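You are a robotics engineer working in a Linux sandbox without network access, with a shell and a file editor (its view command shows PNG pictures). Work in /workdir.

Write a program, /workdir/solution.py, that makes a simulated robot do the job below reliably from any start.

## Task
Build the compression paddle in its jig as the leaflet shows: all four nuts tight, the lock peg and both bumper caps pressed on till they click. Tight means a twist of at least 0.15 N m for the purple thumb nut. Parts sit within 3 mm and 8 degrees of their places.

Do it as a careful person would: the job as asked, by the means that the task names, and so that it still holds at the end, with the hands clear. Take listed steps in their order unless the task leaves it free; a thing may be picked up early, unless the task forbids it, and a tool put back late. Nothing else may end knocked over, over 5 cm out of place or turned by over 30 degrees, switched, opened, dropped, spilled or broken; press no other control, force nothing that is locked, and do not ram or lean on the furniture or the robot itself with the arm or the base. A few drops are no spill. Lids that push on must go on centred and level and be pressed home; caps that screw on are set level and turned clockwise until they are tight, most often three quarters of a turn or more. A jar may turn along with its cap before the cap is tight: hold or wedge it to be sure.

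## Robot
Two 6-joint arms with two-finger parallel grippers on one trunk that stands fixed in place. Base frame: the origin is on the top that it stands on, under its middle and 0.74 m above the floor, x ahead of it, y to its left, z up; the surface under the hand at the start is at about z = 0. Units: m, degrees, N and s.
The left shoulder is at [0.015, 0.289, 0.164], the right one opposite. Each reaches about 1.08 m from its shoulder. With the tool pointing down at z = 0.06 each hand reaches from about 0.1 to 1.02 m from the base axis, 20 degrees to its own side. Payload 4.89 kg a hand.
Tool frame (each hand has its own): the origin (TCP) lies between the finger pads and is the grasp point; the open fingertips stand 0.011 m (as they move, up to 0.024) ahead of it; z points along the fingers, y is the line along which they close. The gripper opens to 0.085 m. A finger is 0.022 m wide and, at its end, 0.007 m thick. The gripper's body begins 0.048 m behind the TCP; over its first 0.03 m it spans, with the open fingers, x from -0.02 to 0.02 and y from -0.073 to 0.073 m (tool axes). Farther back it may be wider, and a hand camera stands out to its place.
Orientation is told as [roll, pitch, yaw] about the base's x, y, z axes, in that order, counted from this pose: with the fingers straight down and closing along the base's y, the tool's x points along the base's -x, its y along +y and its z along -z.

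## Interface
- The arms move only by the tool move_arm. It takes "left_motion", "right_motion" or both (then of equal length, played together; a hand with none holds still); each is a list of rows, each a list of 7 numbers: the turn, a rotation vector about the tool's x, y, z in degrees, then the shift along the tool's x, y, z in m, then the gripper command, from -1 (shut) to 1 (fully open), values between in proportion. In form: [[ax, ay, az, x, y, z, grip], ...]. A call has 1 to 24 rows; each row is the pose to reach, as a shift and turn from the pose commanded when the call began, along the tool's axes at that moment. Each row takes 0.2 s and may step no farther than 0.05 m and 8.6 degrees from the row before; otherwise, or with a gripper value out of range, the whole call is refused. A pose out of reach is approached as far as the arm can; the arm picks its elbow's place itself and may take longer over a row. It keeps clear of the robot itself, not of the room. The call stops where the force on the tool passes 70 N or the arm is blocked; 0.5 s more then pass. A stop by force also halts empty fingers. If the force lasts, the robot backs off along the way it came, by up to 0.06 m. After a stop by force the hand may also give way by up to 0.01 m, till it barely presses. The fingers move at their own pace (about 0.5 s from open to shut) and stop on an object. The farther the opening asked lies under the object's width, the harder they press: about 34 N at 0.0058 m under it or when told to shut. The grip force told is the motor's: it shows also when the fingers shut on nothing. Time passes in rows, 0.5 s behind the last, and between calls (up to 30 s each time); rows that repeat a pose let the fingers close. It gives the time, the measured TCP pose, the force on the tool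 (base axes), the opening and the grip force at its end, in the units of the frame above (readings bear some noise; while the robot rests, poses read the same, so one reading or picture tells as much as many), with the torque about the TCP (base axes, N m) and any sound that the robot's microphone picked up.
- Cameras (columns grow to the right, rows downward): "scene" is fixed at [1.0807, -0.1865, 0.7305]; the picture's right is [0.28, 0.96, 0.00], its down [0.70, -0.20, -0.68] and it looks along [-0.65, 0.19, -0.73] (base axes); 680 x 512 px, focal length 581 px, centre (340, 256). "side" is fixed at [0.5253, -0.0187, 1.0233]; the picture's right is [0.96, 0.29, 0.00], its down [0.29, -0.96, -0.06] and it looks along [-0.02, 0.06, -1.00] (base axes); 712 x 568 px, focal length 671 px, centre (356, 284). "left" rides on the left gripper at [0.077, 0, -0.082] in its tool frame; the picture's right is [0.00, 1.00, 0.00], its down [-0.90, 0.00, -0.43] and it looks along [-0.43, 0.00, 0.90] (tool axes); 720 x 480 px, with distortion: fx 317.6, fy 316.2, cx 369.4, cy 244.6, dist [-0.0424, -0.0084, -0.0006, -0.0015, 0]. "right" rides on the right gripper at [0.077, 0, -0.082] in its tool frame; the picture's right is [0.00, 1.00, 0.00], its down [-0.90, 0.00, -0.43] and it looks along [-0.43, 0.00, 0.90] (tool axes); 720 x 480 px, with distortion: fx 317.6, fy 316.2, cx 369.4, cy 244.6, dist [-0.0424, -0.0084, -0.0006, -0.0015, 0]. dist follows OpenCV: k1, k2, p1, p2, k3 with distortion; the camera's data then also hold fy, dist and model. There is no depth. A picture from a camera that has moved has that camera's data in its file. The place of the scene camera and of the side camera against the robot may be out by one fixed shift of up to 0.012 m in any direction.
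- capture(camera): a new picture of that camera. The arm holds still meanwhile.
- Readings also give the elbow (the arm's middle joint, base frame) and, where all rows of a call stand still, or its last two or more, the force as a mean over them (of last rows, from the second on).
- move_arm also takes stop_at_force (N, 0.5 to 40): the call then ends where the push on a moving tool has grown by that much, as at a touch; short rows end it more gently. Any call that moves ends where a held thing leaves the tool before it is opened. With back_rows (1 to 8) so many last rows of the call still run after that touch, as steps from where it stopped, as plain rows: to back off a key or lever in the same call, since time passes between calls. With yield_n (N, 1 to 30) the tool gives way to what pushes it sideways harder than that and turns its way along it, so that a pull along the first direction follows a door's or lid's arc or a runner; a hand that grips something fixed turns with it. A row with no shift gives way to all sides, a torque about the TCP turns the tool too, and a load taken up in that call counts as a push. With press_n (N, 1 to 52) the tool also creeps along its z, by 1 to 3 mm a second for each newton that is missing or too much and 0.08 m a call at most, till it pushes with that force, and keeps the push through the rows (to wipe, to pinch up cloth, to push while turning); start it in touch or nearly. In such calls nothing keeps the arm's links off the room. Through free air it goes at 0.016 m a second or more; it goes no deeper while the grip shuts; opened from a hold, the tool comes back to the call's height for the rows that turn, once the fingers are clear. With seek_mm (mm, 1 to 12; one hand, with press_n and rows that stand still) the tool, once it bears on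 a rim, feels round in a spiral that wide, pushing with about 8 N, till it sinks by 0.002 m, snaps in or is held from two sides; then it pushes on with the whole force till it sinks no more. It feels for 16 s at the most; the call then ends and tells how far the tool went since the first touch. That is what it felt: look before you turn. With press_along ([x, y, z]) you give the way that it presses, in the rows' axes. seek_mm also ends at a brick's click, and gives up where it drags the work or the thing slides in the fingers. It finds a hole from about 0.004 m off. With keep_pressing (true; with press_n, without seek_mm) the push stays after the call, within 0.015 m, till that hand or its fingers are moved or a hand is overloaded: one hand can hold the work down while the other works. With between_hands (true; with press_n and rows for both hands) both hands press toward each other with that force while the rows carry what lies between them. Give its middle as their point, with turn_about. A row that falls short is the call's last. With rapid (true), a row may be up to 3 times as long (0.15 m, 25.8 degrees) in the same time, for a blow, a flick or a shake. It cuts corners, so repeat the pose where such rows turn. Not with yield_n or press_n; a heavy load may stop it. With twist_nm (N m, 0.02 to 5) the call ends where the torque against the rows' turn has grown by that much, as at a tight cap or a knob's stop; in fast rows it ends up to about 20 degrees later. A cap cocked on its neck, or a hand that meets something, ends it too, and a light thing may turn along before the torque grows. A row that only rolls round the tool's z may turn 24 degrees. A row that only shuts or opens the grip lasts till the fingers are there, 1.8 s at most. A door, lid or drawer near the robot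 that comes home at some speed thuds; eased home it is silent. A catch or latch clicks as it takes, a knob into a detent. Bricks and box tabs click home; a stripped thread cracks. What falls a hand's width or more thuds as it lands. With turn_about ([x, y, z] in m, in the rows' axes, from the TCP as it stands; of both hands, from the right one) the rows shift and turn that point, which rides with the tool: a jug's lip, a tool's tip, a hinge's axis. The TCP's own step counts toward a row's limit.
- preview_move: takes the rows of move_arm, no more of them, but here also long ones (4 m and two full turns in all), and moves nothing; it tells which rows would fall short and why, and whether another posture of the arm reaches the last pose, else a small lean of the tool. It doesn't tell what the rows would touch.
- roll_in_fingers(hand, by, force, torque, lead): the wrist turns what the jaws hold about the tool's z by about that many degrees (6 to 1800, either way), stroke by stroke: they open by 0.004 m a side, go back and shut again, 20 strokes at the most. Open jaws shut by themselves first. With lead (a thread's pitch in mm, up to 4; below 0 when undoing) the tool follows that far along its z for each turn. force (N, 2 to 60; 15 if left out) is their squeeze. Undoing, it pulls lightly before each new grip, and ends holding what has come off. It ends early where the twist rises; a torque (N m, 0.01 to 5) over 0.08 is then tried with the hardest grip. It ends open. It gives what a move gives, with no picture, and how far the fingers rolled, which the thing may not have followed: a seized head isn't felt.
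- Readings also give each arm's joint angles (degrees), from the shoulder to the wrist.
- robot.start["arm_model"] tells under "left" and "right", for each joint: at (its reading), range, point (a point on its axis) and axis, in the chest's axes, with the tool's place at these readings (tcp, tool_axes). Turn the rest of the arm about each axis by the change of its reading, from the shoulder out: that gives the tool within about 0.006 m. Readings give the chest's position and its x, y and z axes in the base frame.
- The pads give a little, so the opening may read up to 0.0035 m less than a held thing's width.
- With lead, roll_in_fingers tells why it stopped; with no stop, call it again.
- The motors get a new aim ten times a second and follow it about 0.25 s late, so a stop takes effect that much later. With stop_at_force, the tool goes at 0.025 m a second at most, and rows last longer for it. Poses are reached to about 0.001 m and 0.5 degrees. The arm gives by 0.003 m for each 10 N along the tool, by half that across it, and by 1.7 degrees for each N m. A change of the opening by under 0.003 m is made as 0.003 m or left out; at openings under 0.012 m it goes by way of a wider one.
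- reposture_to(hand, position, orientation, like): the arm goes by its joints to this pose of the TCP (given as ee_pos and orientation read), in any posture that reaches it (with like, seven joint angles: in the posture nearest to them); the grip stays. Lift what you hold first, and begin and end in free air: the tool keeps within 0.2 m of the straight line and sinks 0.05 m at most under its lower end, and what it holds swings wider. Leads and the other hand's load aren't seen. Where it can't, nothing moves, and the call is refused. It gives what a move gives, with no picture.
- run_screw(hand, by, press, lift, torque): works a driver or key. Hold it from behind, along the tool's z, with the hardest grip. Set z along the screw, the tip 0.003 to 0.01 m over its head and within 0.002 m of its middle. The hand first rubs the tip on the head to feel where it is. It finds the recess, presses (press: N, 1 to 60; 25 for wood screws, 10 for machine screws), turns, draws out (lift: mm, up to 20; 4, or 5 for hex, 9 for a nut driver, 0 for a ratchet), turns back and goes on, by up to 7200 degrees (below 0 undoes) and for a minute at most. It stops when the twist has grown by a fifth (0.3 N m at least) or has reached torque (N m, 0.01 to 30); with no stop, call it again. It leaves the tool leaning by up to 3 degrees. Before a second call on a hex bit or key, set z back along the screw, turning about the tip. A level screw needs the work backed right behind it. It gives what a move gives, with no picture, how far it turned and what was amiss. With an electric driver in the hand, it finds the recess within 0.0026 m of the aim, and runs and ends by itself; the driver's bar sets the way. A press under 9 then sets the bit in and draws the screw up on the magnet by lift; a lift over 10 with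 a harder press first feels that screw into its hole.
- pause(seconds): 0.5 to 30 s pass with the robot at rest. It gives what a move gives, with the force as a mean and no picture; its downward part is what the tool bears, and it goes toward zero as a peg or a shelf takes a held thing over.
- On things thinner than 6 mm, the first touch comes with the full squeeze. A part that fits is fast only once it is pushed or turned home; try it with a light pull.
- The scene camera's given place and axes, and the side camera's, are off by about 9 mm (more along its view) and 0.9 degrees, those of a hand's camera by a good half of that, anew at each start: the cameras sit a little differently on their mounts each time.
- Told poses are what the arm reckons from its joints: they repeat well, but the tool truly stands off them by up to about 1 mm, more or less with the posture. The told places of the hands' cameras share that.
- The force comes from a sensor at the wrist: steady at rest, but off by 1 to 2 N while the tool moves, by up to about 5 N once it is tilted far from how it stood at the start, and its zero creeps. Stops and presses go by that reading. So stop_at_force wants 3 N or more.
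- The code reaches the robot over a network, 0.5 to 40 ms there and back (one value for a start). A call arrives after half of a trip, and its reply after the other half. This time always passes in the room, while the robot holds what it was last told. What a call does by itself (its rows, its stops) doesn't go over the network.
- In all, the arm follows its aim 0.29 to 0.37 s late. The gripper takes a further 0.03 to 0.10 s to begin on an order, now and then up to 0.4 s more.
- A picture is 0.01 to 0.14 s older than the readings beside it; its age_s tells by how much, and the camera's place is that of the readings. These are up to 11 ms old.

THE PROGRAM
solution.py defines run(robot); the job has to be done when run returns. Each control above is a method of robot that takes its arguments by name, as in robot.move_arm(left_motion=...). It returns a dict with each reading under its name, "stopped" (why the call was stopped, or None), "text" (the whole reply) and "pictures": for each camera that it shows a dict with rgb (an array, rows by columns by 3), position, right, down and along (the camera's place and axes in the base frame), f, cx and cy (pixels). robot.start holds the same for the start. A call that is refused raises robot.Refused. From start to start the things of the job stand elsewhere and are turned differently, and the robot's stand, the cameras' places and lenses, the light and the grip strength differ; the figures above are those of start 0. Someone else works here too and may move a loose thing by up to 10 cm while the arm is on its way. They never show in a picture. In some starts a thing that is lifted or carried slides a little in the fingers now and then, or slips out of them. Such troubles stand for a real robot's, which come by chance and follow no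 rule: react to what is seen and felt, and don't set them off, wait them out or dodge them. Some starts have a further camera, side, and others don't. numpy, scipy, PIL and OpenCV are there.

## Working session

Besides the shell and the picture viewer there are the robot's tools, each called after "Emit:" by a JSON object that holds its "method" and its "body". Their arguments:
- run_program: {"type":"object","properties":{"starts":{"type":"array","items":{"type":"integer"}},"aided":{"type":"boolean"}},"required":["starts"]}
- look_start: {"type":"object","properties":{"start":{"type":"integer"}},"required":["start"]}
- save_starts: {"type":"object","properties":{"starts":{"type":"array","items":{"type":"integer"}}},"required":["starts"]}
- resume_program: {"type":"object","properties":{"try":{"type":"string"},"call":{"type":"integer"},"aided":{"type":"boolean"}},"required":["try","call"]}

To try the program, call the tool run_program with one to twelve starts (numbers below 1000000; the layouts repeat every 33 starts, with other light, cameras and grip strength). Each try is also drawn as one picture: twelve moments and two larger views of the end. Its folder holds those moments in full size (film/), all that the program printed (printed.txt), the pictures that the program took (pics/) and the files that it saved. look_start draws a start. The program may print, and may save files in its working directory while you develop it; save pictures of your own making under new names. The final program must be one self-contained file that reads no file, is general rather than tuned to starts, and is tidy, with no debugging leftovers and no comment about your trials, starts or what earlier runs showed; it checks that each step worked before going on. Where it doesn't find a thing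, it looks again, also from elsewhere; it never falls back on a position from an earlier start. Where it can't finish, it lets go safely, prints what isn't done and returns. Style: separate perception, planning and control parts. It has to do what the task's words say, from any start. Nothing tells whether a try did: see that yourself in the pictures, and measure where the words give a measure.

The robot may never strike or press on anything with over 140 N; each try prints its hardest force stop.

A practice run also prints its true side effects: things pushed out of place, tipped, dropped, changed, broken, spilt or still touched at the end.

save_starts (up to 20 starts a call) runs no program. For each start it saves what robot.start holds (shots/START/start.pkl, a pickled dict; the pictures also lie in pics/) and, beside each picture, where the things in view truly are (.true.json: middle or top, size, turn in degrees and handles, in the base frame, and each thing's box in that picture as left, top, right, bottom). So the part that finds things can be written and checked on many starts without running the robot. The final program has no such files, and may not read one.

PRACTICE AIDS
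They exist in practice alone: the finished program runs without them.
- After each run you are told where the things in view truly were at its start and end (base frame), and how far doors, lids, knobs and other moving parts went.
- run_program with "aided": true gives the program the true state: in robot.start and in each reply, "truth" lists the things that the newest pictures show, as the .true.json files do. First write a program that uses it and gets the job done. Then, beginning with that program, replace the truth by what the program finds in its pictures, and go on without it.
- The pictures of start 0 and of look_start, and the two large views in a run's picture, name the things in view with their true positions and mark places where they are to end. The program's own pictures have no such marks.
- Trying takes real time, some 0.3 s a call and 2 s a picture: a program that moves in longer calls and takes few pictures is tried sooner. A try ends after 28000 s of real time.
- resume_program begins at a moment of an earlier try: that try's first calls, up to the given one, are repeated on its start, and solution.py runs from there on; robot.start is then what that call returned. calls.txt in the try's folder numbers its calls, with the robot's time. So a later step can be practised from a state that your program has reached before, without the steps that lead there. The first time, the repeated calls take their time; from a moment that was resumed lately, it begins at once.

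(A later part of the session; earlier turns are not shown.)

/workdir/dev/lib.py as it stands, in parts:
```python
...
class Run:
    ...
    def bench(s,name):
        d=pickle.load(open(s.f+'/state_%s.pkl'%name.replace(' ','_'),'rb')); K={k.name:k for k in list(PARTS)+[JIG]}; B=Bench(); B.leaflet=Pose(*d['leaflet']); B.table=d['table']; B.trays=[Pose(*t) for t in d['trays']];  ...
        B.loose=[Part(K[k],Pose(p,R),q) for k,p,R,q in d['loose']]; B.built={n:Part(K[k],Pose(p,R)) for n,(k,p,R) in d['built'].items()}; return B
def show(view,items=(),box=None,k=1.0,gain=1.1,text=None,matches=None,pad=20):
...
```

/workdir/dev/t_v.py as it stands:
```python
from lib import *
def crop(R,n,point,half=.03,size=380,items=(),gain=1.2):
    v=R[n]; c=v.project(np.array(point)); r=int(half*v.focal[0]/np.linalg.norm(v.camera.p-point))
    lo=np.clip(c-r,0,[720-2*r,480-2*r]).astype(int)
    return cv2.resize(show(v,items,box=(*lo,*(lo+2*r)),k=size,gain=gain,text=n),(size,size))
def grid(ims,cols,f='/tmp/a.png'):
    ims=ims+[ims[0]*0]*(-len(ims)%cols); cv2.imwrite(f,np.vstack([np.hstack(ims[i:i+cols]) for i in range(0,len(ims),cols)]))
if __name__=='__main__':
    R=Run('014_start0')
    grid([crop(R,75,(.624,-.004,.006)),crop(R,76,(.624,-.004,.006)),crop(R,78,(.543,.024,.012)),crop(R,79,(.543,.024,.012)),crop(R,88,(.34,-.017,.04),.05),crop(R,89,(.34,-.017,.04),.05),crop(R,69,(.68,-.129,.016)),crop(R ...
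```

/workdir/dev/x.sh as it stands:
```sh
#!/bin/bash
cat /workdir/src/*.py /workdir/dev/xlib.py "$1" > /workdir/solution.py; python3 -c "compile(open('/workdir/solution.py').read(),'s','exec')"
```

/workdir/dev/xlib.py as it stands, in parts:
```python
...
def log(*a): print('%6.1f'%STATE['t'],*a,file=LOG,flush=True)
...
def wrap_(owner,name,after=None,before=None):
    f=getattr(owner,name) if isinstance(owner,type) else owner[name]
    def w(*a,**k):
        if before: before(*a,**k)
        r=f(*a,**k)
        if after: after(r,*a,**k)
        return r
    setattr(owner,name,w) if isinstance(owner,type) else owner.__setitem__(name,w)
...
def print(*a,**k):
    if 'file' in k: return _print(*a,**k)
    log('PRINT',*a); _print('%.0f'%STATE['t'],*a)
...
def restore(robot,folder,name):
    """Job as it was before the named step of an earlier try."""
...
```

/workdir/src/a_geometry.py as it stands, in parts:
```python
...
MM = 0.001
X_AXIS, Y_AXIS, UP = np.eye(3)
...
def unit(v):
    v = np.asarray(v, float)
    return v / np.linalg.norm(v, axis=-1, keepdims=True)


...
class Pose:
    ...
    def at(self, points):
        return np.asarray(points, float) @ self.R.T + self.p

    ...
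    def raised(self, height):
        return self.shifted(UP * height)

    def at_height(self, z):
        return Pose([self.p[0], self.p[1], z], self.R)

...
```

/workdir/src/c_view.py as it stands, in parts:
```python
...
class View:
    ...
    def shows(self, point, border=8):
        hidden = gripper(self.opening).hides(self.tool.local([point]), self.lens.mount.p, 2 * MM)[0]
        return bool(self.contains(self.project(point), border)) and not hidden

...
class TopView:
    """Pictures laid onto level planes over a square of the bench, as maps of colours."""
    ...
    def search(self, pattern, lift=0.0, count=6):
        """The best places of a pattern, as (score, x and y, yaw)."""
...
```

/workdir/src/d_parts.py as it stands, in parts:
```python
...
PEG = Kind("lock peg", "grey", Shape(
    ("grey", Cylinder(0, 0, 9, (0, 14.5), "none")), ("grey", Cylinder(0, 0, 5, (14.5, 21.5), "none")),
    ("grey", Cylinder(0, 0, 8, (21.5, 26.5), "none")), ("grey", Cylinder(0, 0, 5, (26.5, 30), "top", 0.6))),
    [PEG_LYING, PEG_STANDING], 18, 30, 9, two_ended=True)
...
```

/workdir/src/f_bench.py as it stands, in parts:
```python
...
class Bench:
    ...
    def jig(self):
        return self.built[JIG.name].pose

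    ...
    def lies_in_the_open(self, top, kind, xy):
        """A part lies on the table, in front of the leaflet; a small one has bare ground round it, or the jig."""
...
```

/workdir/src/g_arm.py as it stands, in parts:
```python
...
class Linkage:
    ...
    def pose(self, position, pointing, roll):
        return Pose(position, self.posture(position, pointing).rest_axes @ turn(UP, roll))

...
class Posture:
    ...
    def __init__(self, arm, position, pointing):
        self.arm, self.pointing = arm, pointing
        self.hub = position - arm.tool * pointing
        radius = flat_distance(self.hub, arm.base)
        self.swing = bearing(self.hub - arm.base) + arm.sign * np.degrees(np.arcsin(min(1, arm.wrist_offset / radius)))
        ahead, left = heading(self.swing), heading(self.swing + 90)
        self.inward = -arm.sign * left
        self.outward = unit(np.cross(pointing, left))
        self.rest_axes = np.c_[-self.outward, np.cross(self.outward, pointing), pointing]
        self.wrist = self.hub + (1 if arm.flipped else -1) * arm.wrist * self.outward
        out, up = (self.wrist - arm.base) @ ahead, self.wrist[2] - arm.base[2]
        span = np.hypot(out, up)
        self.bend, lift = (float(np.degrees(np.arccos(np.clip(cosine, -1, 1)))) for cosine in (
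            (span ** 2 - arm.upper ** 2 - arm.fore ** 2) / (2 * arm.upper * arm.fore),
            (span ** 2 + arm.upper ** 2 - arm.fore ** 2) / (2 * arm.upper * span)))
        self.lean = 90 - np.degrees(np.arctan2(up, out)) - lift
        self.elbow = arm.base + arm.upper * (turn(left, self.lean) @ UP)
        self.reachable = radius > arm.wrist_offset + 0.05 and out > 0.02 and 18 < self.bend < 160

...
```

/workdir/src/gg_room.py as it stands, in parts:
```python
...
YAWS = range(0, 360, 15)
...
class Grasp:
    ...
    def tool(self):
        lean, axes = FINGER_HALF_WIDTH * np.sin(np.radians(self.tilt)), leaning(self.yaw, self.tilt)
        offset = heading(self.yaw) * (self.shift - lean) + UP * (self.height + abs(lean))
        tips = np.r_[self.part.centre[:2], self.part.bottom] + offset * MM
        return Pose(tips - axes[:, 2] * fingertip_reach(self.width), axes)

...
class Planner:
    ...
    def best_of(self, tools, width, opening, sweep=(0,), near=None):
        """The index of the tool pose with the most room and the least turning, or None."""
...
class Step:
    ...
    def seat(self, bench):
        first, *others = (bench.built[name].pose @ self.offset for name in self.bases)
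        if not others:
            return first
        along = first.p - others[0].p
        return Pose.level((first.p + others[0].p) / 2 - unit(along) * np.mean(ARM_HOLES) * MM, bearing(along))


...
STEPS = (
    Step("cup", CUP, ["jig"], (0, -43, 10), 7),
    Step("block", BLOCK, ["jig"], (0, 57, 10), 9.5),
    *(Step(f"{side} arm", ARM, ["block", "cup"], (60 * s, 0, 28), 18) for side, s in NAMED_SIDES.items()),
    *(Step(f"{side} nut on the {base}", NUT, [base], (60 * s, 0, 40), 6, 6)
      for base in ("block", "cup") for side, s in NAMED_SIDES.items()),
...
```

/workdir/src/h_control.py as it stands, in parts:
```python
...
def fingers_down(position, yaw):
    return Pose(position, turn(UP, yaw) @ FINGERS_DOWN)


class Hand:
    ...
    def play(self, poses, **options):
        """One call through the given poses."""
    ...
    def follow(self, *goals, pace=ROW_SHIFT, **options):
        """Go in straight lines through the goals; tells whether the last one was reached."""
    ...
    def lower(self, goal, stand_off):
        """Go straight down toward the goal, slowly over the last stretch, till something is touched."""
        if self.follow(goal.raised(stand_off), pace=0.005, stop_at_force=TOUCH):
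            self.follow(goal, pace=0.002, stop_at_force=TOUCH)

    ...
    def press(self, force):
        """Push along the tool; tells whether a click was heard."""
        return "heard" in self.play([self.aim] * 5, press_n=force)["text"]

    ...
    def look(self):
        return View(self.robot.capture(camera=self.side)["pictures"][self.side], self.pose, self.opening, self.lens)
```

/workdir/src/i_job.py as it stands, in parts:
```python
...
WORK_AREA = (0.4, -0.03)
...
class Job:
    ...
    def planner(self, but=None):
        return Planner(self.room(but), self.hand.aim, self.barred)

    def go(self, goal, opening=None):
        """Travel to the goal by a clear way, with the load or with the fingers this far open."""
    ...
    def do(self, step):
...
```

```bash
cd /workdir && sed -n '22,44p' runs/015_start7/log.txt | cut -c1-330; sed -n '/^5[5-9] /p;/^6[0-9] /p' runs/015_start7/calls.txt | tr '\n' ';'; tail -12 runs/015_start1/log.txt | cut -c1-160 | head -4; grep "look\|TRIAL" runs/015_start1/log.txt | tail -3
```

```text
  41.9 yaw 150 tilt -15 r 0.27 gap 20 bend 146 lean -7 left hand would fall short: row 5, 6, 7, 8, 9 (row 5: joint 6 at its end (1 is at the shoulder); short by 0.017 m and 160.0 degrees; another posture of the arm reaches the last pose)
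  41.9 yaw 240 tilt 15 r 0.23 gap 20 bend 160 lean -20 left hand would fall short: row 3 (row 3: the arm would meet the robot's body; short by 0.007 m and 2.0 degrees; no clear posture reaches the last pose from here; it does with the tool turned by [7.0, 13.0, 4.0] degrees about the base axes)
  69.3   look 12 _run/look_at
  73.2   look 13 _run/look_round/look_at
  73.2 SETBACK there is no clear way
  78.7   look 14 _run/recover/look_round/look_at
  82.0   look 15 _run/recover/look_round/look_at
  91.6   look 16 _run/choose/survey
  95.8   look 17 _run/choose/survey
  98.5   look 18 _run/choose/survey
 102.6   look 19 _run/choose/survey
 106.8   look 20 _run/choose/survey
 123.4   look 21 _run/look_at
 126.2    ~ left [-51.7 328.4 136.6] F [-0.5 -0.4 -1.2] M [ 19. -18.  -1.] w85.3 g0 left hand out of reach, approached as far as the arm can: row 3 (row 3: the arm would meet the robot's body; short by 0.009 m and 2.0 degrees)
 126.2 SETBACK the arm did not get there
 128.4   look 22 _run/recover/look_round/look_at
 131.6   look 23 _run/recover/look_round/look_at
 141.0   look 24 _run/choose/survey
 145.1   look 25 _run/choose/survey
 147.8   look 26 _run/choose/survey
 152.0   look 27 _run/choose/survey
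 156.1   look 28 _run/choose/survey
 173.2   look 29 _run/look_at
55 66.2 s move_arm;56 69.3 s move_arm;57 69.3 s capture;58 73.2 s move_arm;59 73.2 s capture;60 77.2 s move_arm;61 78.7 s move_arm;62 78.7 s capture;63 82.0 s move_arm;64 82.0 s capture;65 90.3 s move_arm;66 91.6 s move_arm;67 91.6 s capture;68 95.8 s move_arm;69 95.8 s capture;  40.0 yaw 240 tilt 15 r 0.23 gap 20 bend 160 lean -20 left hand would fall short: row 3 (row 3: the arm would meet the robot's body; short by 0.007 m and 2.0 d
  63.4   look 12 _run/look_at
  63.4 TRIAL 0 var 0 tip None
  63.4 Traceback (most recent call last):
  63.4   look 12 _run/look_at
  63.4 TRIAL 0 var 0 tip None
    log('TRIAL',i,'var',STATE['var'],'tip',tr and tr.grasp.tip); n+=tr.grasp.tip==90
```

```bash
cd /workdir && python3 - <<'E'
import cv2
a=cv2.imread('runs/015_start7/film.png'); print(a.shape); cv2.imwrite('/tmp/a.png',cv2.resize(a,None,fx=.8,fy=.8,interpolation=cv2.INTER_AREA))
E
```

```text
(1000, 1280, 3)
```

```bash
cd /workdir/dev && cat > t_v3.py <<'E'
from t_v import *
R=Run('015_start7'); V=[R[n] for n in range(5)]; B=Run('014_start7').bench('cup')
print([(p.centre*1000,p.quality,p.pose.tilt) for p in B.loose if p.kind is PEG])
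top=TopView(V,WORK_AREA,.44,2*MM,B.screens)
for pat in PEG.patterns: print([(round(s,2),xy*1000,y,B.lies_in_the_open(top,PEG,xy)) for s,xy,y in top.search(pat,2*MM,8)])
P=np.array([.351,.249,.009]); ims=[crop(R,v.n,P,.05,300) for v in V if v.shows(P)]
a=show(R[12],k=600); b=show(R[3],k=600)
top_=np.hstack([a,b]); ims=np.hstack((ims+[ims[0]*0]*4)[:4]); cv2.imwrite('/tmp/a.png',np.vstack([top_,ims]))
E
python3 t_v3.py
```

```text
[(array([-14.19, 383.43,  15.  ]), 0.5174046892386216, 0.0)]
[(0.45, array([350., 248.]), 48.0, np.True_), (0.33, array([ -12., -294.]), 240.0, False), (0.3, array([  -2., -274.]), 60.0, False)]
[(0.7, array([ 70., 156.]), 0.0, np.True_), (0.67, array([182., 106.]), 0.0, np.True_), (0.61, array([-14., 380.]), 0.0, np.True_), (0.59, array([ 492., -144.]), 0.0, np.True_), (0.58, array([ 532., -104.]), 0.0, np.True_), (0.57, array([ 628., -202.]), 0.0, np.True_), (0.57, array([ 590., -242.]), 0.0, np.True_), (0.46, array([ 834., -380.]), 0.0, np.True_)]
```

View /tmp/a.png

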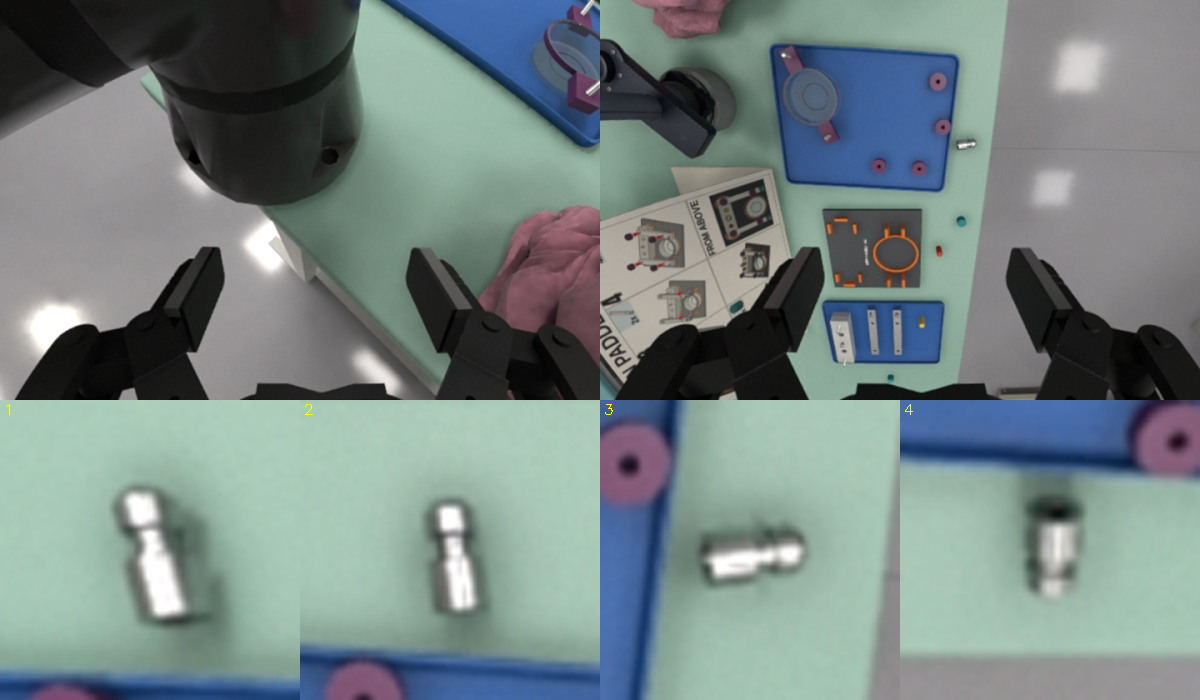

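```bash
cd /workdir && sed -i 's/18 < self.bend < 160/18 < self.bend < 156.5/' src/g_arm.py
cat > dev/e10.py <<'E'

def _press(r,h,f): log('   press',f,h.pose.p*1000,'F',h.force,r)
wrap_(Hand,'press',after=_press)
def run(robot):
    job=restore(robot,'014_start0','lock peg')
    for step in STEPS[-2:]:
        ok=job.do(step); log(ok,[(t['name'][:14],t['centre'],t['tilt']) for t in STATE['truth'] if any(k in t['name'] for k in('cap','block','spot cup','side arm'))])
E
dev/x.sh dev/e10.py; grep "STEP lock" runs/014_start0/log.txt
```

```text
1121.7 STEP lock peg loose 3 call 312
```

Emit:
{"method": "resume_program", "body": {"try": "014_start0", "call": 312, "aided": true}}

```text
start 0: the program ran to its end; ended at 1249 s after 83 calls; force stops 0; side effects: none; picture: runs/016_start0/film.png
truly, at the start (base frame, m): black paddle jig middle [0.387, -0.049, 0.018], turned 56.0 degrees; grey carrier block middle [0.504, -0.26, 0.027], turned 135.0 degrees; clear spot cup middle [0.143, 0.09, 0.027], turned 136.0 degrees; silver side arm middle [0.544, -0.199, 0.014], turned -135.0 degrees; red coding pin middle [0.624, -0.004, 0.006], turned 132.0 degrees; silver side arm middle [0.585, -0.158, 0.014], turned -135.0 degrees; yellow coding pin middle [0.68, -0.129, 0.016], turned 143.0 degrees; purple thumb nut middle [0.265, 0.121, 0.011], turned 136.0 degrees; purple thumb nut middle [0.184, 0.264, 0.011], turned -35.0 degrees; purple thumb nut middle [0.312, 0.17, 0.011], turned 136.0 degrees; purple thumb nut middle [0.22, 0.29, 0.011], turned -110.0 degrees; teal bumper cap middle [0.741, -0.227, 0.007], turned -81.0 degrees; teal bumper cap middle [0.679, -0.084, 0.007], turned 128.0 degrees; steel lock peg middle [0.211, 0.222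, 0.013], turned -10.0 degrees; paddle arm tray middle [0.573, -0.191, 0.006], turned 135.0 degrees; paddle leaflet middle [0.197, -0.214, 0.133], turned 134.0 degrees
truly, at the end (base frame, m): black paddle jig middle [0.387, -0.049, 0.018], turned 56.0 degrees; grey carrier block middle [0.34, -0.016, 0.033], turned 56.0 degrees; clear spot cup middle [0.423, -0.072, 0.033], turned -124.0 degrees; silver side arm middle [0.36, -0.102, 0.048], turned 56.0 degrees; red coding pin middle [0.323, -0.042, 0.039], turned 177.0 degrees; silver side arm middle [0.427, -0.003, 0.048], turned 55.0 degrees; yellow coding pin middle [0.357, 0.008, 0.039], turned 65.0 degrees; purple thumb nut middle [0.306, -0.066, 0.057], turned 131.0 degrees; purple thumb nut middle [0.389, -0.122, 0.057], turned -94.0 degrees; purple thumb nut middle [0.373, 0.033, 0.057], turned 109.0 degrees; purple thumb nut middle [0.457, -0.023, 0.057], turned -136.0 degrees; teal bumper cap middle [0.483, -0.042, 0.057], turned -102.0 degrees; teal bumper cap middle [0.416, -0.14, 0.057], turned 108.0 degrees; steel lock peg middle [0.113, 0.199, 0.013], turned -51.0 degrees; paddle leaflet middle [0.197, -0.214, 0.133], turned 134.0 degrees; paddle arm tray middle [0.573, -0.191, 0.006], turned 135.0 degrees
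```

```bash
cd /workdir; grep -v "  look\|refit\|guarded" runs/016_start0/log.txt | cut -c1-260
```

```text
1122.8 STEP left cap loose 3 call 313
1129.9   sharpen d [ 0.5  0.4 -1.1]
1129.9  pick cap [678.8 -83.7   5.9] t0 q0.81 | true-est [ 0.2 -0.3] z1.1 tilt 0 yaw45 tilt0 h3.0 s5.0 open29 tip0 roll-74
1137.2   in hand: d [-0.6 -0.   0.3] ang 0.0 share 0.60 n29 TRUE in tool [ 0.2 -0.2 -1.2] tilt 0
1139.1  held w15.1 g21
1139.1  set_down at [ 626.5 -132.7    4. ] tilt 0
1144.3   lowered, off goal [-0.3 -0.4  1.5] F [-1.5 -0.1  2.7]
1151.8   sharpen d [ 0.3 -0.2 -1. ]
1151.8  pick cap [ 626.2 -133.1   10. ] t0 q0.87 | true-est [0.8 0.1] z1.0 tilt 0 yaw330 tilt0 h3.0 s0.0 open29 tip0 roll-5
1158.3   in hand: d [-1.1 -0.1  1.9] ang 0.7 share 0.88 n43 TRUE in tool [-0.4 -0.1 -0.9] tilt 0
1160.2  held w15.1 g20
1162.5   in hand: d [-1.2 -0.1  1.6] ang 0.4 share 0.78 n39 TRUE in tool [ 1.6 -0.  -2.4] tilt 0
1166.3   lowered, off goal [-0.1  0.  -0.6] F [-1.  -0.3 -0.3]
1174.8   lowered, off goal [ 0.  -0.1  0.8] F [-1.3 -0.4  2.4]
1176.4    press 10 [ 417.2 -140.8   88.4] F [-3.6 -0.7  9.6] False
1178.0    press 15 [ 417.  -141.6   87.2] F [-5.1 -1.3 14.2] False
1179.6    ~ left [ 416.7 -141.8   86.4] F [-5.9 -1.8 20.1] M [10.  5. -1.] w0.0 g24 heard: snap
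1179.6    press 20 [ 416.7 -141.8   86.4] F [-5.9 -1.8 20.1] True
1186.6 True [('grey carrier b', [0.34, -0.016, 0.033], 0), ('clear spot cup', [0.423, -0.072, 0.033], 0), ('silver side ar', [0.36, -0.102, 0.048], 0), ('silver side ar', [0.427, -0.003, 0.048], 0), ('teal bumper ca', [0.741, -0.227, 0.007], 0), ('teal bumper 
1186.6 STEP right cap loose 2 call 354
1192.2   sharpen d [-0.1 -0.1  0.2]
1192.2  pick cap [ 740.9 -227.4    7.2] t0 q0.93 | true-est [0.1 0.4] z-0.2 tilt 0 yaw90 tilt15 h3.0 s0.0 open29 tip0 roll-123
1198.3   in hand: d [-1.8 -0.   2.3] ang 2.2 share 0.65 n32 TRUE in tool [-0.9 -0.2  0.7] tilt 0
1199.9  held w15.1 g21
1199.9  set_down at [ 614.5 -144.7    4. ] tilt 0
1205.7    ~ left [ 614.4 -141.4   33.9] F [-0.2 -0.2 -0.2] M [ 6. -4.  2.] w15.1 g22 stopped in row 6 (left hand): TOUCH
1205.7   lowered, off goal [-0.1 -0.1  3.9] F [-0.2 -0.2 -0.2]
1213.9   sharpen d [ 0.6  0.3 -1.6]
1213.9  pick cap [ 614.8 -143.6    9.4] t0 q0.69 | true-est [ 0.2 -0.4] z1.6 tilt 0 yaw15 tilt0 h3.0 s0.0 open29 tip0 roll-51
1220.9   in hand: d [-0.9 -0.   1.1] ang 0.7 share 0.84 n41 TRUE in tool [ 0.1  0.3 -1.8] tilt 0
1222.8  held w15.1 g22
1224.8   in hand: d [-0.9 -0.   1. ] ang 0.9 share 0.88 n43 TRUE in tool [ 1.4  0.1 -2.7] tilt 0
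1228.7   lowered, off goal [ 0.3  0.6 -0.4] F [-0.6 -0.2 -0.4]
1237.0   lowered, off goal [ 0.8 -0.4  0.9] F [-1.6 -0.6  2.4]
1238.6    press 10 [484.4 -42.1  88.4] F [-1.3  0.2 10.4] False
1240.2    press 15 [485.3 -41.8  87.5] F [-0.9  1.3 13.5] False
1241.8    ~ left [485.4 -41.7  86.6] F [ 0.2  2.4 19.7] M [29.  0. -4.] w0.0 g24 heard: snap
1241.8    press 20 [485.4 -41.7  86.6] F [ 0.2  2.4 19.7] True
1248.8 True [('grey carrier b', [0.34, -0.016, 0.033], 0), ('clear spot cup', [0.423, -0.072, 0.033], 0), ('silver side ar', [0.36, -0.102, 0.048], 0), ('silver side ar', [0.427, -0.003, 0.048], 0), ('teal bumper ca', [0.483, -0.042, 0.057], 0), ('teal bumper 
```

```bash
cd /workdir && cat > dev/e10.py <<'E'

def run(robot):
    job=restore(robot,'014_start0','lock peg'); hand=job.hand; B=job.bench
    step=STEPS[-1]; seat=step.seat(B); pl=job.planner()
    tools=[fingers_down(seat.p+UP*.05,y) for y in YAWS]; tool=tools[pl.best_of(tools,0,0)].at_height(.058+.024)
    job.go(tool.raised(.02),0.0); hand.lower(tool.raised(-.003),.006)
    for f in range(10,51,5):
        hand.press(f); hand.look()
        log('press',f,hand.pose.p*1000,hand.force,[(t['name'][:9],t['centre'][2],t['tilt']) for t in STATE['truth'] if any(k in t['name'] for k in('block','spot cup','side arm'))])
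        if hand.pose.p[2]<tool.p[2]-.007: break
    hand.follow(tool.raised(.03),pace=.005); hand.look(); log([(t['name'][:9],t['centre'],t['tilt']) for t in STATE['truth'] if any(k in t['name'] for k in('block','spot cup','side arm'))])
E
dev/x.sh dev/e10.py
```

```text
(no output)
```

Emit:
{"method": "resume_program", "body": {"try": "014_start0", "call": 312, "aided": true}}

```text
start 0: the program ran to its end; ended at 1145 s after 24 calls; force stops 0; side effects: none; picture: runs/017_start0/film.png
truly, at the start (base frame, m): black paddle jig middle [0.387, -0.049, 0.018], turned 56.0 degrees; grey carrier block middle [0.504, -0.26, 0.027], turned 135.0 degrees; clear spot cup middle [0.143, 0.09, 0.027], turned 136.0 degrees; silver side arm middle [0.544, -0.199, 0.014], turned -135.0 degrees; red coding pin middle [0.624, -0.004, 0.006], turned 132.0 degrees; silver side arm middle [0.585, -0.158, 0.014], turned -135.0 degrees; yellow coding pin middle [0.68, -0.129, 0.016], turned 143.0 degrees; purple thumb nut middle [0.265, 0.121, 0.011], turned 136.0 degrees; purple thumb nut middle [0.184, 0.264, 0.011], turned -35.0 degrees; purple thumb nut middle [0.312, 0.17, 0.011], turned 136.0 degrees; purple thumb nut middle [0.22, 0.29, 0.011], turned -110.0 degrees; teal bumper cap middle [0.741, -0.227, 0.007], turned -81.0 degrees; teal bumper cap middle [0.679, -0.084, 0.007], turned 128.0 degrees; steel lock peg middle [0.211, 0.222, 0.013], turned -10.0 degrees; paddle arm tray middle [0.573, -0.191, 0.006], turned 135.0 degrees; paddle leaflet middle [0.197, -0.214, 0.133], turned 134.0 degrees
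truly, at the end (base frame, m): black paddle jig middle [0.387, -0.049, 0.018], turned 56.0 degrees; grey carrier block middle [0.339, -0.017, 0.033], turned 56.0 degrees; clear spot cup middle [0.422, -0.073, 0.033], turned -124.0 degrees; silver side arm middle [0.359, -0.103, 0.048], turned 56.0 degrees; silver side arm middle [0.426, -0.004, 0.048], turned 55.0 degrees; yellow coding pin middle [0.357, 0.008, 0.039], turned 65.0 degrees; purple thumb nut middle [0.306, -0.067, 0.057], turned 131.0 degrees; purple thumb nut middle [0.388, -0.122, 0.057], turned -94.0 degrees; purple thumb nut middle [0.373, 0.033, 0.057], turned 109.0 degrees; purple thumb nut middle [0.456, -0.023, 0.057], turned -136.0 degrees; teal bumper cap middle [0.741, -0.227, 0.007], turned -81.0 degrees; teal bumper cap middle [0.679, -0.084, 0.007], turned 128.0 degrees; steel lock peg middle [0.113, 0.199, 0.013], turned -51.0 degrees; paddle arm tray middle [0.573, -0.191, 0.006], turned 135.0 degrees; paddle leaflet middle [0.197, -0.214, 0.133], turned 134.0 degrees; paddle cup tray middle [0.2, 0.149, 0.006], turned 136.0 degrees
```

```bash
cd /workdir; grep -v "  look\|refit\|guarded" runs/017_start0/log.txt | cut -c1-260
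```

```text
1127.8    ~ left [482.5 -41.9  81.7] F [-0.8 -0.2  0.8] M [ 6. -5. -1.] w0.0 g27 stopped in row 5 (left hand): TOUCH
1127.8   lowered, off goal [-0.4  0.2  2.7] F [-0.8 -0.2  0.8]
1129.4 press 10 [482.9 -41.9  81.2] [-1.   0.4  9.2] [('grey carr', 0.034, 1), ('clear spo', 0.034, 1), ('silver si', 0.049, 1), ('silver si', 0.048, 1)]
1131.0 press 15 [484.3 -41.5  80.2] [-0.7  4.5 15.4] [('grey carr', 0.036, 2), ('clear spo', 0.035, 2), ('silver si', 0.052, 2), ('silver si', 0.048, 2)]
1132.7 press 20 [484.3 -41.5  79.9] [ 0.4  4.7 19.2] [('grey carr', 0.037, 3), ('clear spo', 0.035, 3), ('silver si', 0.053, 3), ('silver si', 0.048, 3)]
1134.3 press 25 [485.2 -40.9  78.7] [ 1.5  6.9 24.1] [('grey carr', 0.04, 5), ('clear spo', 0.036, 5), ('silver si', 0.057, 5), ('silver si', 0.047, 5)]
1135.9 press 30 [485.3 -41.2  78.4] [ 0.1  5.5 30.5] [('grey carr', 0.042, 6), ('clear spo', 0.037, 6), ('silver si', 0.058, 6), ('silver si', 0.048, 6)]
1137.6 press 35 [485.3 -41.2  78.4] [-0.9  6.5 35.1] [('grey carr', 0.042, 6), ('clear spo', 0.037, 6), ('silver si', 0.058, 6), ('silver si', 0.048, 6)]
1139.2 press 40 [485.3 -41.2  78.3] [-1.9  7.3 39.6] [('grey carr', 0.042, 6), ('clear spo', 0.037, 6), ('silver si', 0.058, 6), ('silver si', 0.048, 6)]
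1140.9 press 45 [485.4 -41.3  78.3] [-3.   8.  44.4] [('grey carr', 0.042, 6), ('clear spo', 0.037, 6), ('silver si', 0.058, 6), ('silver si', 0.048, 6)]
1142.5 press 50 [485.4 -41.4  78.2] [-4.2  9.  48.9] [('grey carr', 0.042, 6), ('clear spo', 0.037, 6), ('silver si', 0.058, 6), ('silver si', 0.048, 6)]
1144.7 [('grey carr', [0.339, -0.017, 0.033], 0), ('clear spo', [0.422, -0.073, 0.033], 0), ('silver si', [0.359, -0.103, 0.048], 0), ('silver si', [0.426, -0.004, 0.048], 0)]
```

```bash
cd /workdir && cat > dev/e10.py <<'E'

def run(robot):
    job=restore(robot,'014_start0','lock peg'); hand=job.hand; B=job.bench
    step=STEPS[-1]; seat=step.seat(B); pl=job.planner()
    tools=[fingers_down(seat.p+UP*.05,y) for y in YAWS]; tool=tools[pl.best_of(tools,0,0)].at_height(.058+.024)
    inward=unit((B.jig.at([0,-.02,0])-seat.p)*(1,1,0)); log('inward',inward*100)
    job.go(tool.raised(.02),0.0)
    for ang in (12,20,30):
        hand.follow(tool.raised(.02)); hand.lower(tool.raised(-.003),.006); d=inward*np.sin(np.radians(ang))-UP*np.cos(np.radians(ang))
        for f in (10,15,20,25,30):
            hand.play([hand.aim]*5,press_n=f,press_along=(d@hand.aim.R).tolist()); hand.look()
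            log(ang,'press',f,hand.pose.p*1000,hand.force,[(t['name'][:9],t['centre'][2],t['tilt']) for t in STATE['truth'] if any(k in t['name'] for k in('block',))],[t['centre'] for t in STATE['truth'] if 'jig' in t['name']])
        hand.follow(hand.aim.raised(.03),pace=.005)
E
dev/x.sh dev/e10.py
```

```text
(no output)
```

Emit:
{"method": "resume_program", "body": {"try": "014_start0", "call": 312, "aided": true}}

```text
start 0: the program ran to its end; ended at 1173 s after 47 calls; force stops 0; side effects: none; picture: runs/018_start0/film.png
truly, at the start (base frame, m): black paddle jig middle [0.387, -0.049, 0.018], turned 56.0 degrees; grey carrier block middle [0.504, -0.26, 0.027], turned 135.0 degrees; clear spot cup middle [0.143, 0.09, 0.027], turned 136.0 degrees; silver side arm middle [0.544, -0.199, 0.014], turned -135.0 degrees; red coding pin middle [0.624, -0.004, 0.006], turned 132.0 degrees; silver side arm middle [0.585, -0.158, 0.014], turned -135.0 degrees; yellow coding pin middle [0.68, -0.129, 0.016], turned 143.0 degrees; purple thumb nut middle [0.265, 0.121, 0.011], turned 136.0 degrees; purple thumb nut middle [0.184, 0.264, 0.011], turned -35.0 degrees; purple thumb nut middle [0.312, 0.17, 0.011], turned 136.0 degrees; purple thumb nut middle [0.22, 0.29, 0.011], turned -110.0 degrees; teal bumper cap middle [0.741, -0.227, 0.007], turned -81.0 degrees; teal bumper cap middle [0.679, -0.084, 0.007], turned 128.0 degrees; steel lock peg middle [0.211, 0.222, 0.013], turned -10.0 degrees; paddle arm tray middle [0.573, -0.191, 0.006], turned 135.0 degrees; paddle leaflet middle [0.197, -0.214, 0.133], turned 134.0 degrees
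truly, at the end (base frame, m): black paddle jig middle [0.387, -0.049, 0.018], turned 56.0 degrees; grey carrier block middle [0.339, -0.017, 0.033], turned 56.0 degrees; clear spot cup middle [0.422, -0.074, 0.033], turned -125.0 degrees; silver side arm middle [0.359, -0.103, 0.048], turned 56.0 degrees; silver side arm middle [0.426, -0.005, 0.048], turned 55.0 degrees; yellow coding pin middle [0.357, 0.008, 0.039], turned 64.0 degrees; purple thumb nut middle [0.305, -0.067, 0.057], turned 130.0 degrees; purple thumb nut middle [0.388, -0.123, 0.057], turned -94.0 degrees; purple thumb nut middle [0.373, 0.032, 0.057], turned 109.0 degrees; purple thumb nut middle [0.456, -0.024, 0.057], turned -136.0 degrees; teal bumper cap middle [0.741, -0.227, 0.007], turned -81.0 degrees; teal bumper cap middle [0.679, -0.084, 0.007], turned 128.0 degrees; steel lock peg middle [0.113, 0.199, 0.013], turned -51.0 degrees; paddle arm tray middle [0.573, -0.191, 0.006], turned 135.0 degrees; paddle leaflet middle [0.197, -0.214, 0.133], turned 134.0 degrees; paddle cup tray middle [0.2, 0.149, 0.006], turned 136.0 degrees
```

```bash
cd /workdir; grep -v "  look\|refit\|guarded" runs/018_start0/log.txt | cut -c1-200
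```

```text
1122.8 inward [-97.6 -21.7  -0. ]
1128.7    ~ left [483.  -42.4  81.8] F [-1.4 -0.9  0.8] M [ 13. -10.   0.] w0.0 g26 stopped in row 5 (left hand): TOUCH
1128.7   lowered, off goal [ 0.1 -0.3  2.8] F [-1.4 -0.9  0.8]
1130.3 12 press 10 [483.1 -42.6  81.4] [-0.9  2.  10.7] [('grey carr', 0.034, 0)] [[0.387, -0.049, 0.018]]
1132.0 12 press 15 [483.2 -42.7  81. ] [ 0.9  2.5 14.5] [('grey carr', 0.034, 1)] [[0.387, -0.049, 0.018]]
1133.6 12 press 20 [483.8 -42.3  80.4] [ 3.4  2.4 18.6] [('grey carr', 0.037, 2)] [[0.387, -0.049, 0.018]]
1135.2 12 press 25 [484.8 -42.2  79.4] [ 5.4  4.7 22.6] [('grey carr', 0.039, 4)] [[0.387, -0.049, 0.018]]
1136.9 12 press 30 [484.3 -41.9  78.8] [ 5.7  6.6 29.1] [('grey carr', 0.04, 5)] [[0.387, -0.049, 0.018]]
1144.8    ~ left [483.2 -42.1  81.7] F [-1.  -0.8  0.9] M [13. -9. -1.] w0.0 g23 stopped in row 5 (left hand): TOUCH
1144.8   lowered, off goal [0.3 0.  2.7] F [-1.  -0.8  0.9]
1146.4 20 press 10 [482.9 -42.5  81.5] [ 1.9  1.1 10.2] [('grey carr', 0.033, 0)] [[0.387, -0.049, 0.018]]
1148.1 20 press 15 [482.8 -42.9  81.4] [ 1.4  2.5 14.5] [('grey carr', 0.034, 0)] [[0.387, -0.049, 0.018]]
1149.7 20 press 20 [482.8 -42.9  81.1] [ 3.5  2.5 18.7] [('grey carr', 0.034, 1)] [[0.387, -0.049, 0.018]]
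1151.3 20 press 25 [483.  -42.6  80.4] [ 5.7  2.6 23.5] [('grey carr', 0.036, 2)] [[0.387, -0.049, 0.018]]
1153.0 20 press 30 [483.  -42.7  80.2] [ 7.   4.6 28.7] [('grey carr', 0.036, 2)] [[0.387, -0.049, 0.018]]
1160.9   lowered, off goal [ 0.2 -0.2  2.5] F [-1.9  0.5  4.4]
1162.5 30 press 10 [483.  -42.6  81.4] [ 2.6  2.2 10.2] [('grey carr', 0.033, 0)] [[0.387, -0.049, 0.018]]
1164.1 30 press 15 [483.  -42.7  81.3] [ 4.   2.3 14.1] [('grey carr', 0.033, 0)] [[0.387, -0.049, 0.018]]
1165.7 30 press 20 [483.  -43.2  81.3] [ 5.5  5.  20.6] [('grey carr', 0.034, 0)] [[0.387, -0.049, 0.018]]
1167.4 30 press 25 [482.9 -43.2  81.3] [ 7.6  4.9 24.5] [('grey carr', 0.034, 0)] [[0.387, -0.049, 0.018]]
1169.0 30 press 30 [482.8 -43.3  81.3] [ 9.6  7.1 28.6] [('grey carr', 0.034, 0)] [[0.387, -0.049, 0.018]]
```

```bash
cd /workdir && wc -l src/*.py && ls dev && ls
```

```text
   14 src/0_head.py
   81 src/a_geometry.py
  183 src/b_shapes.py
   57 src/bb_colour.py
  156 src/c_view.py
  128 src/d_parts.py
  128 src/e_fit.py
  251 src/f_bench.py
  105 src/g_arm.py
  336 src/gg_room.py
  102 src/h_control.py
  295 src/i_job.py
 1836 total
base.py
cam.py
colstat.py
dims.pkl
dims.py
e1.py
e10.py
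e2.py
e3.py
e4.py
e5.py
e6.py
e7.py
e8.py
e9.py
lib.py
m.png
m2.png
mont.py
none.py
ortho.py
reach.py
reach2.py
t1.py
t_cup.py
t_cup2.py
t_detect.py
t_park.py
t_peg.py
t_ph.py
t_plan.py
t_ring.py
t_survey.py
t_trunk.py
t_trunk2.py
t_v.py
t_v2.py
t_v3.py
t_why.py
t_why2.py
tab.py
x.sh
xlib.py
dev
pics
runs
shots
solution.py
src
start0
```

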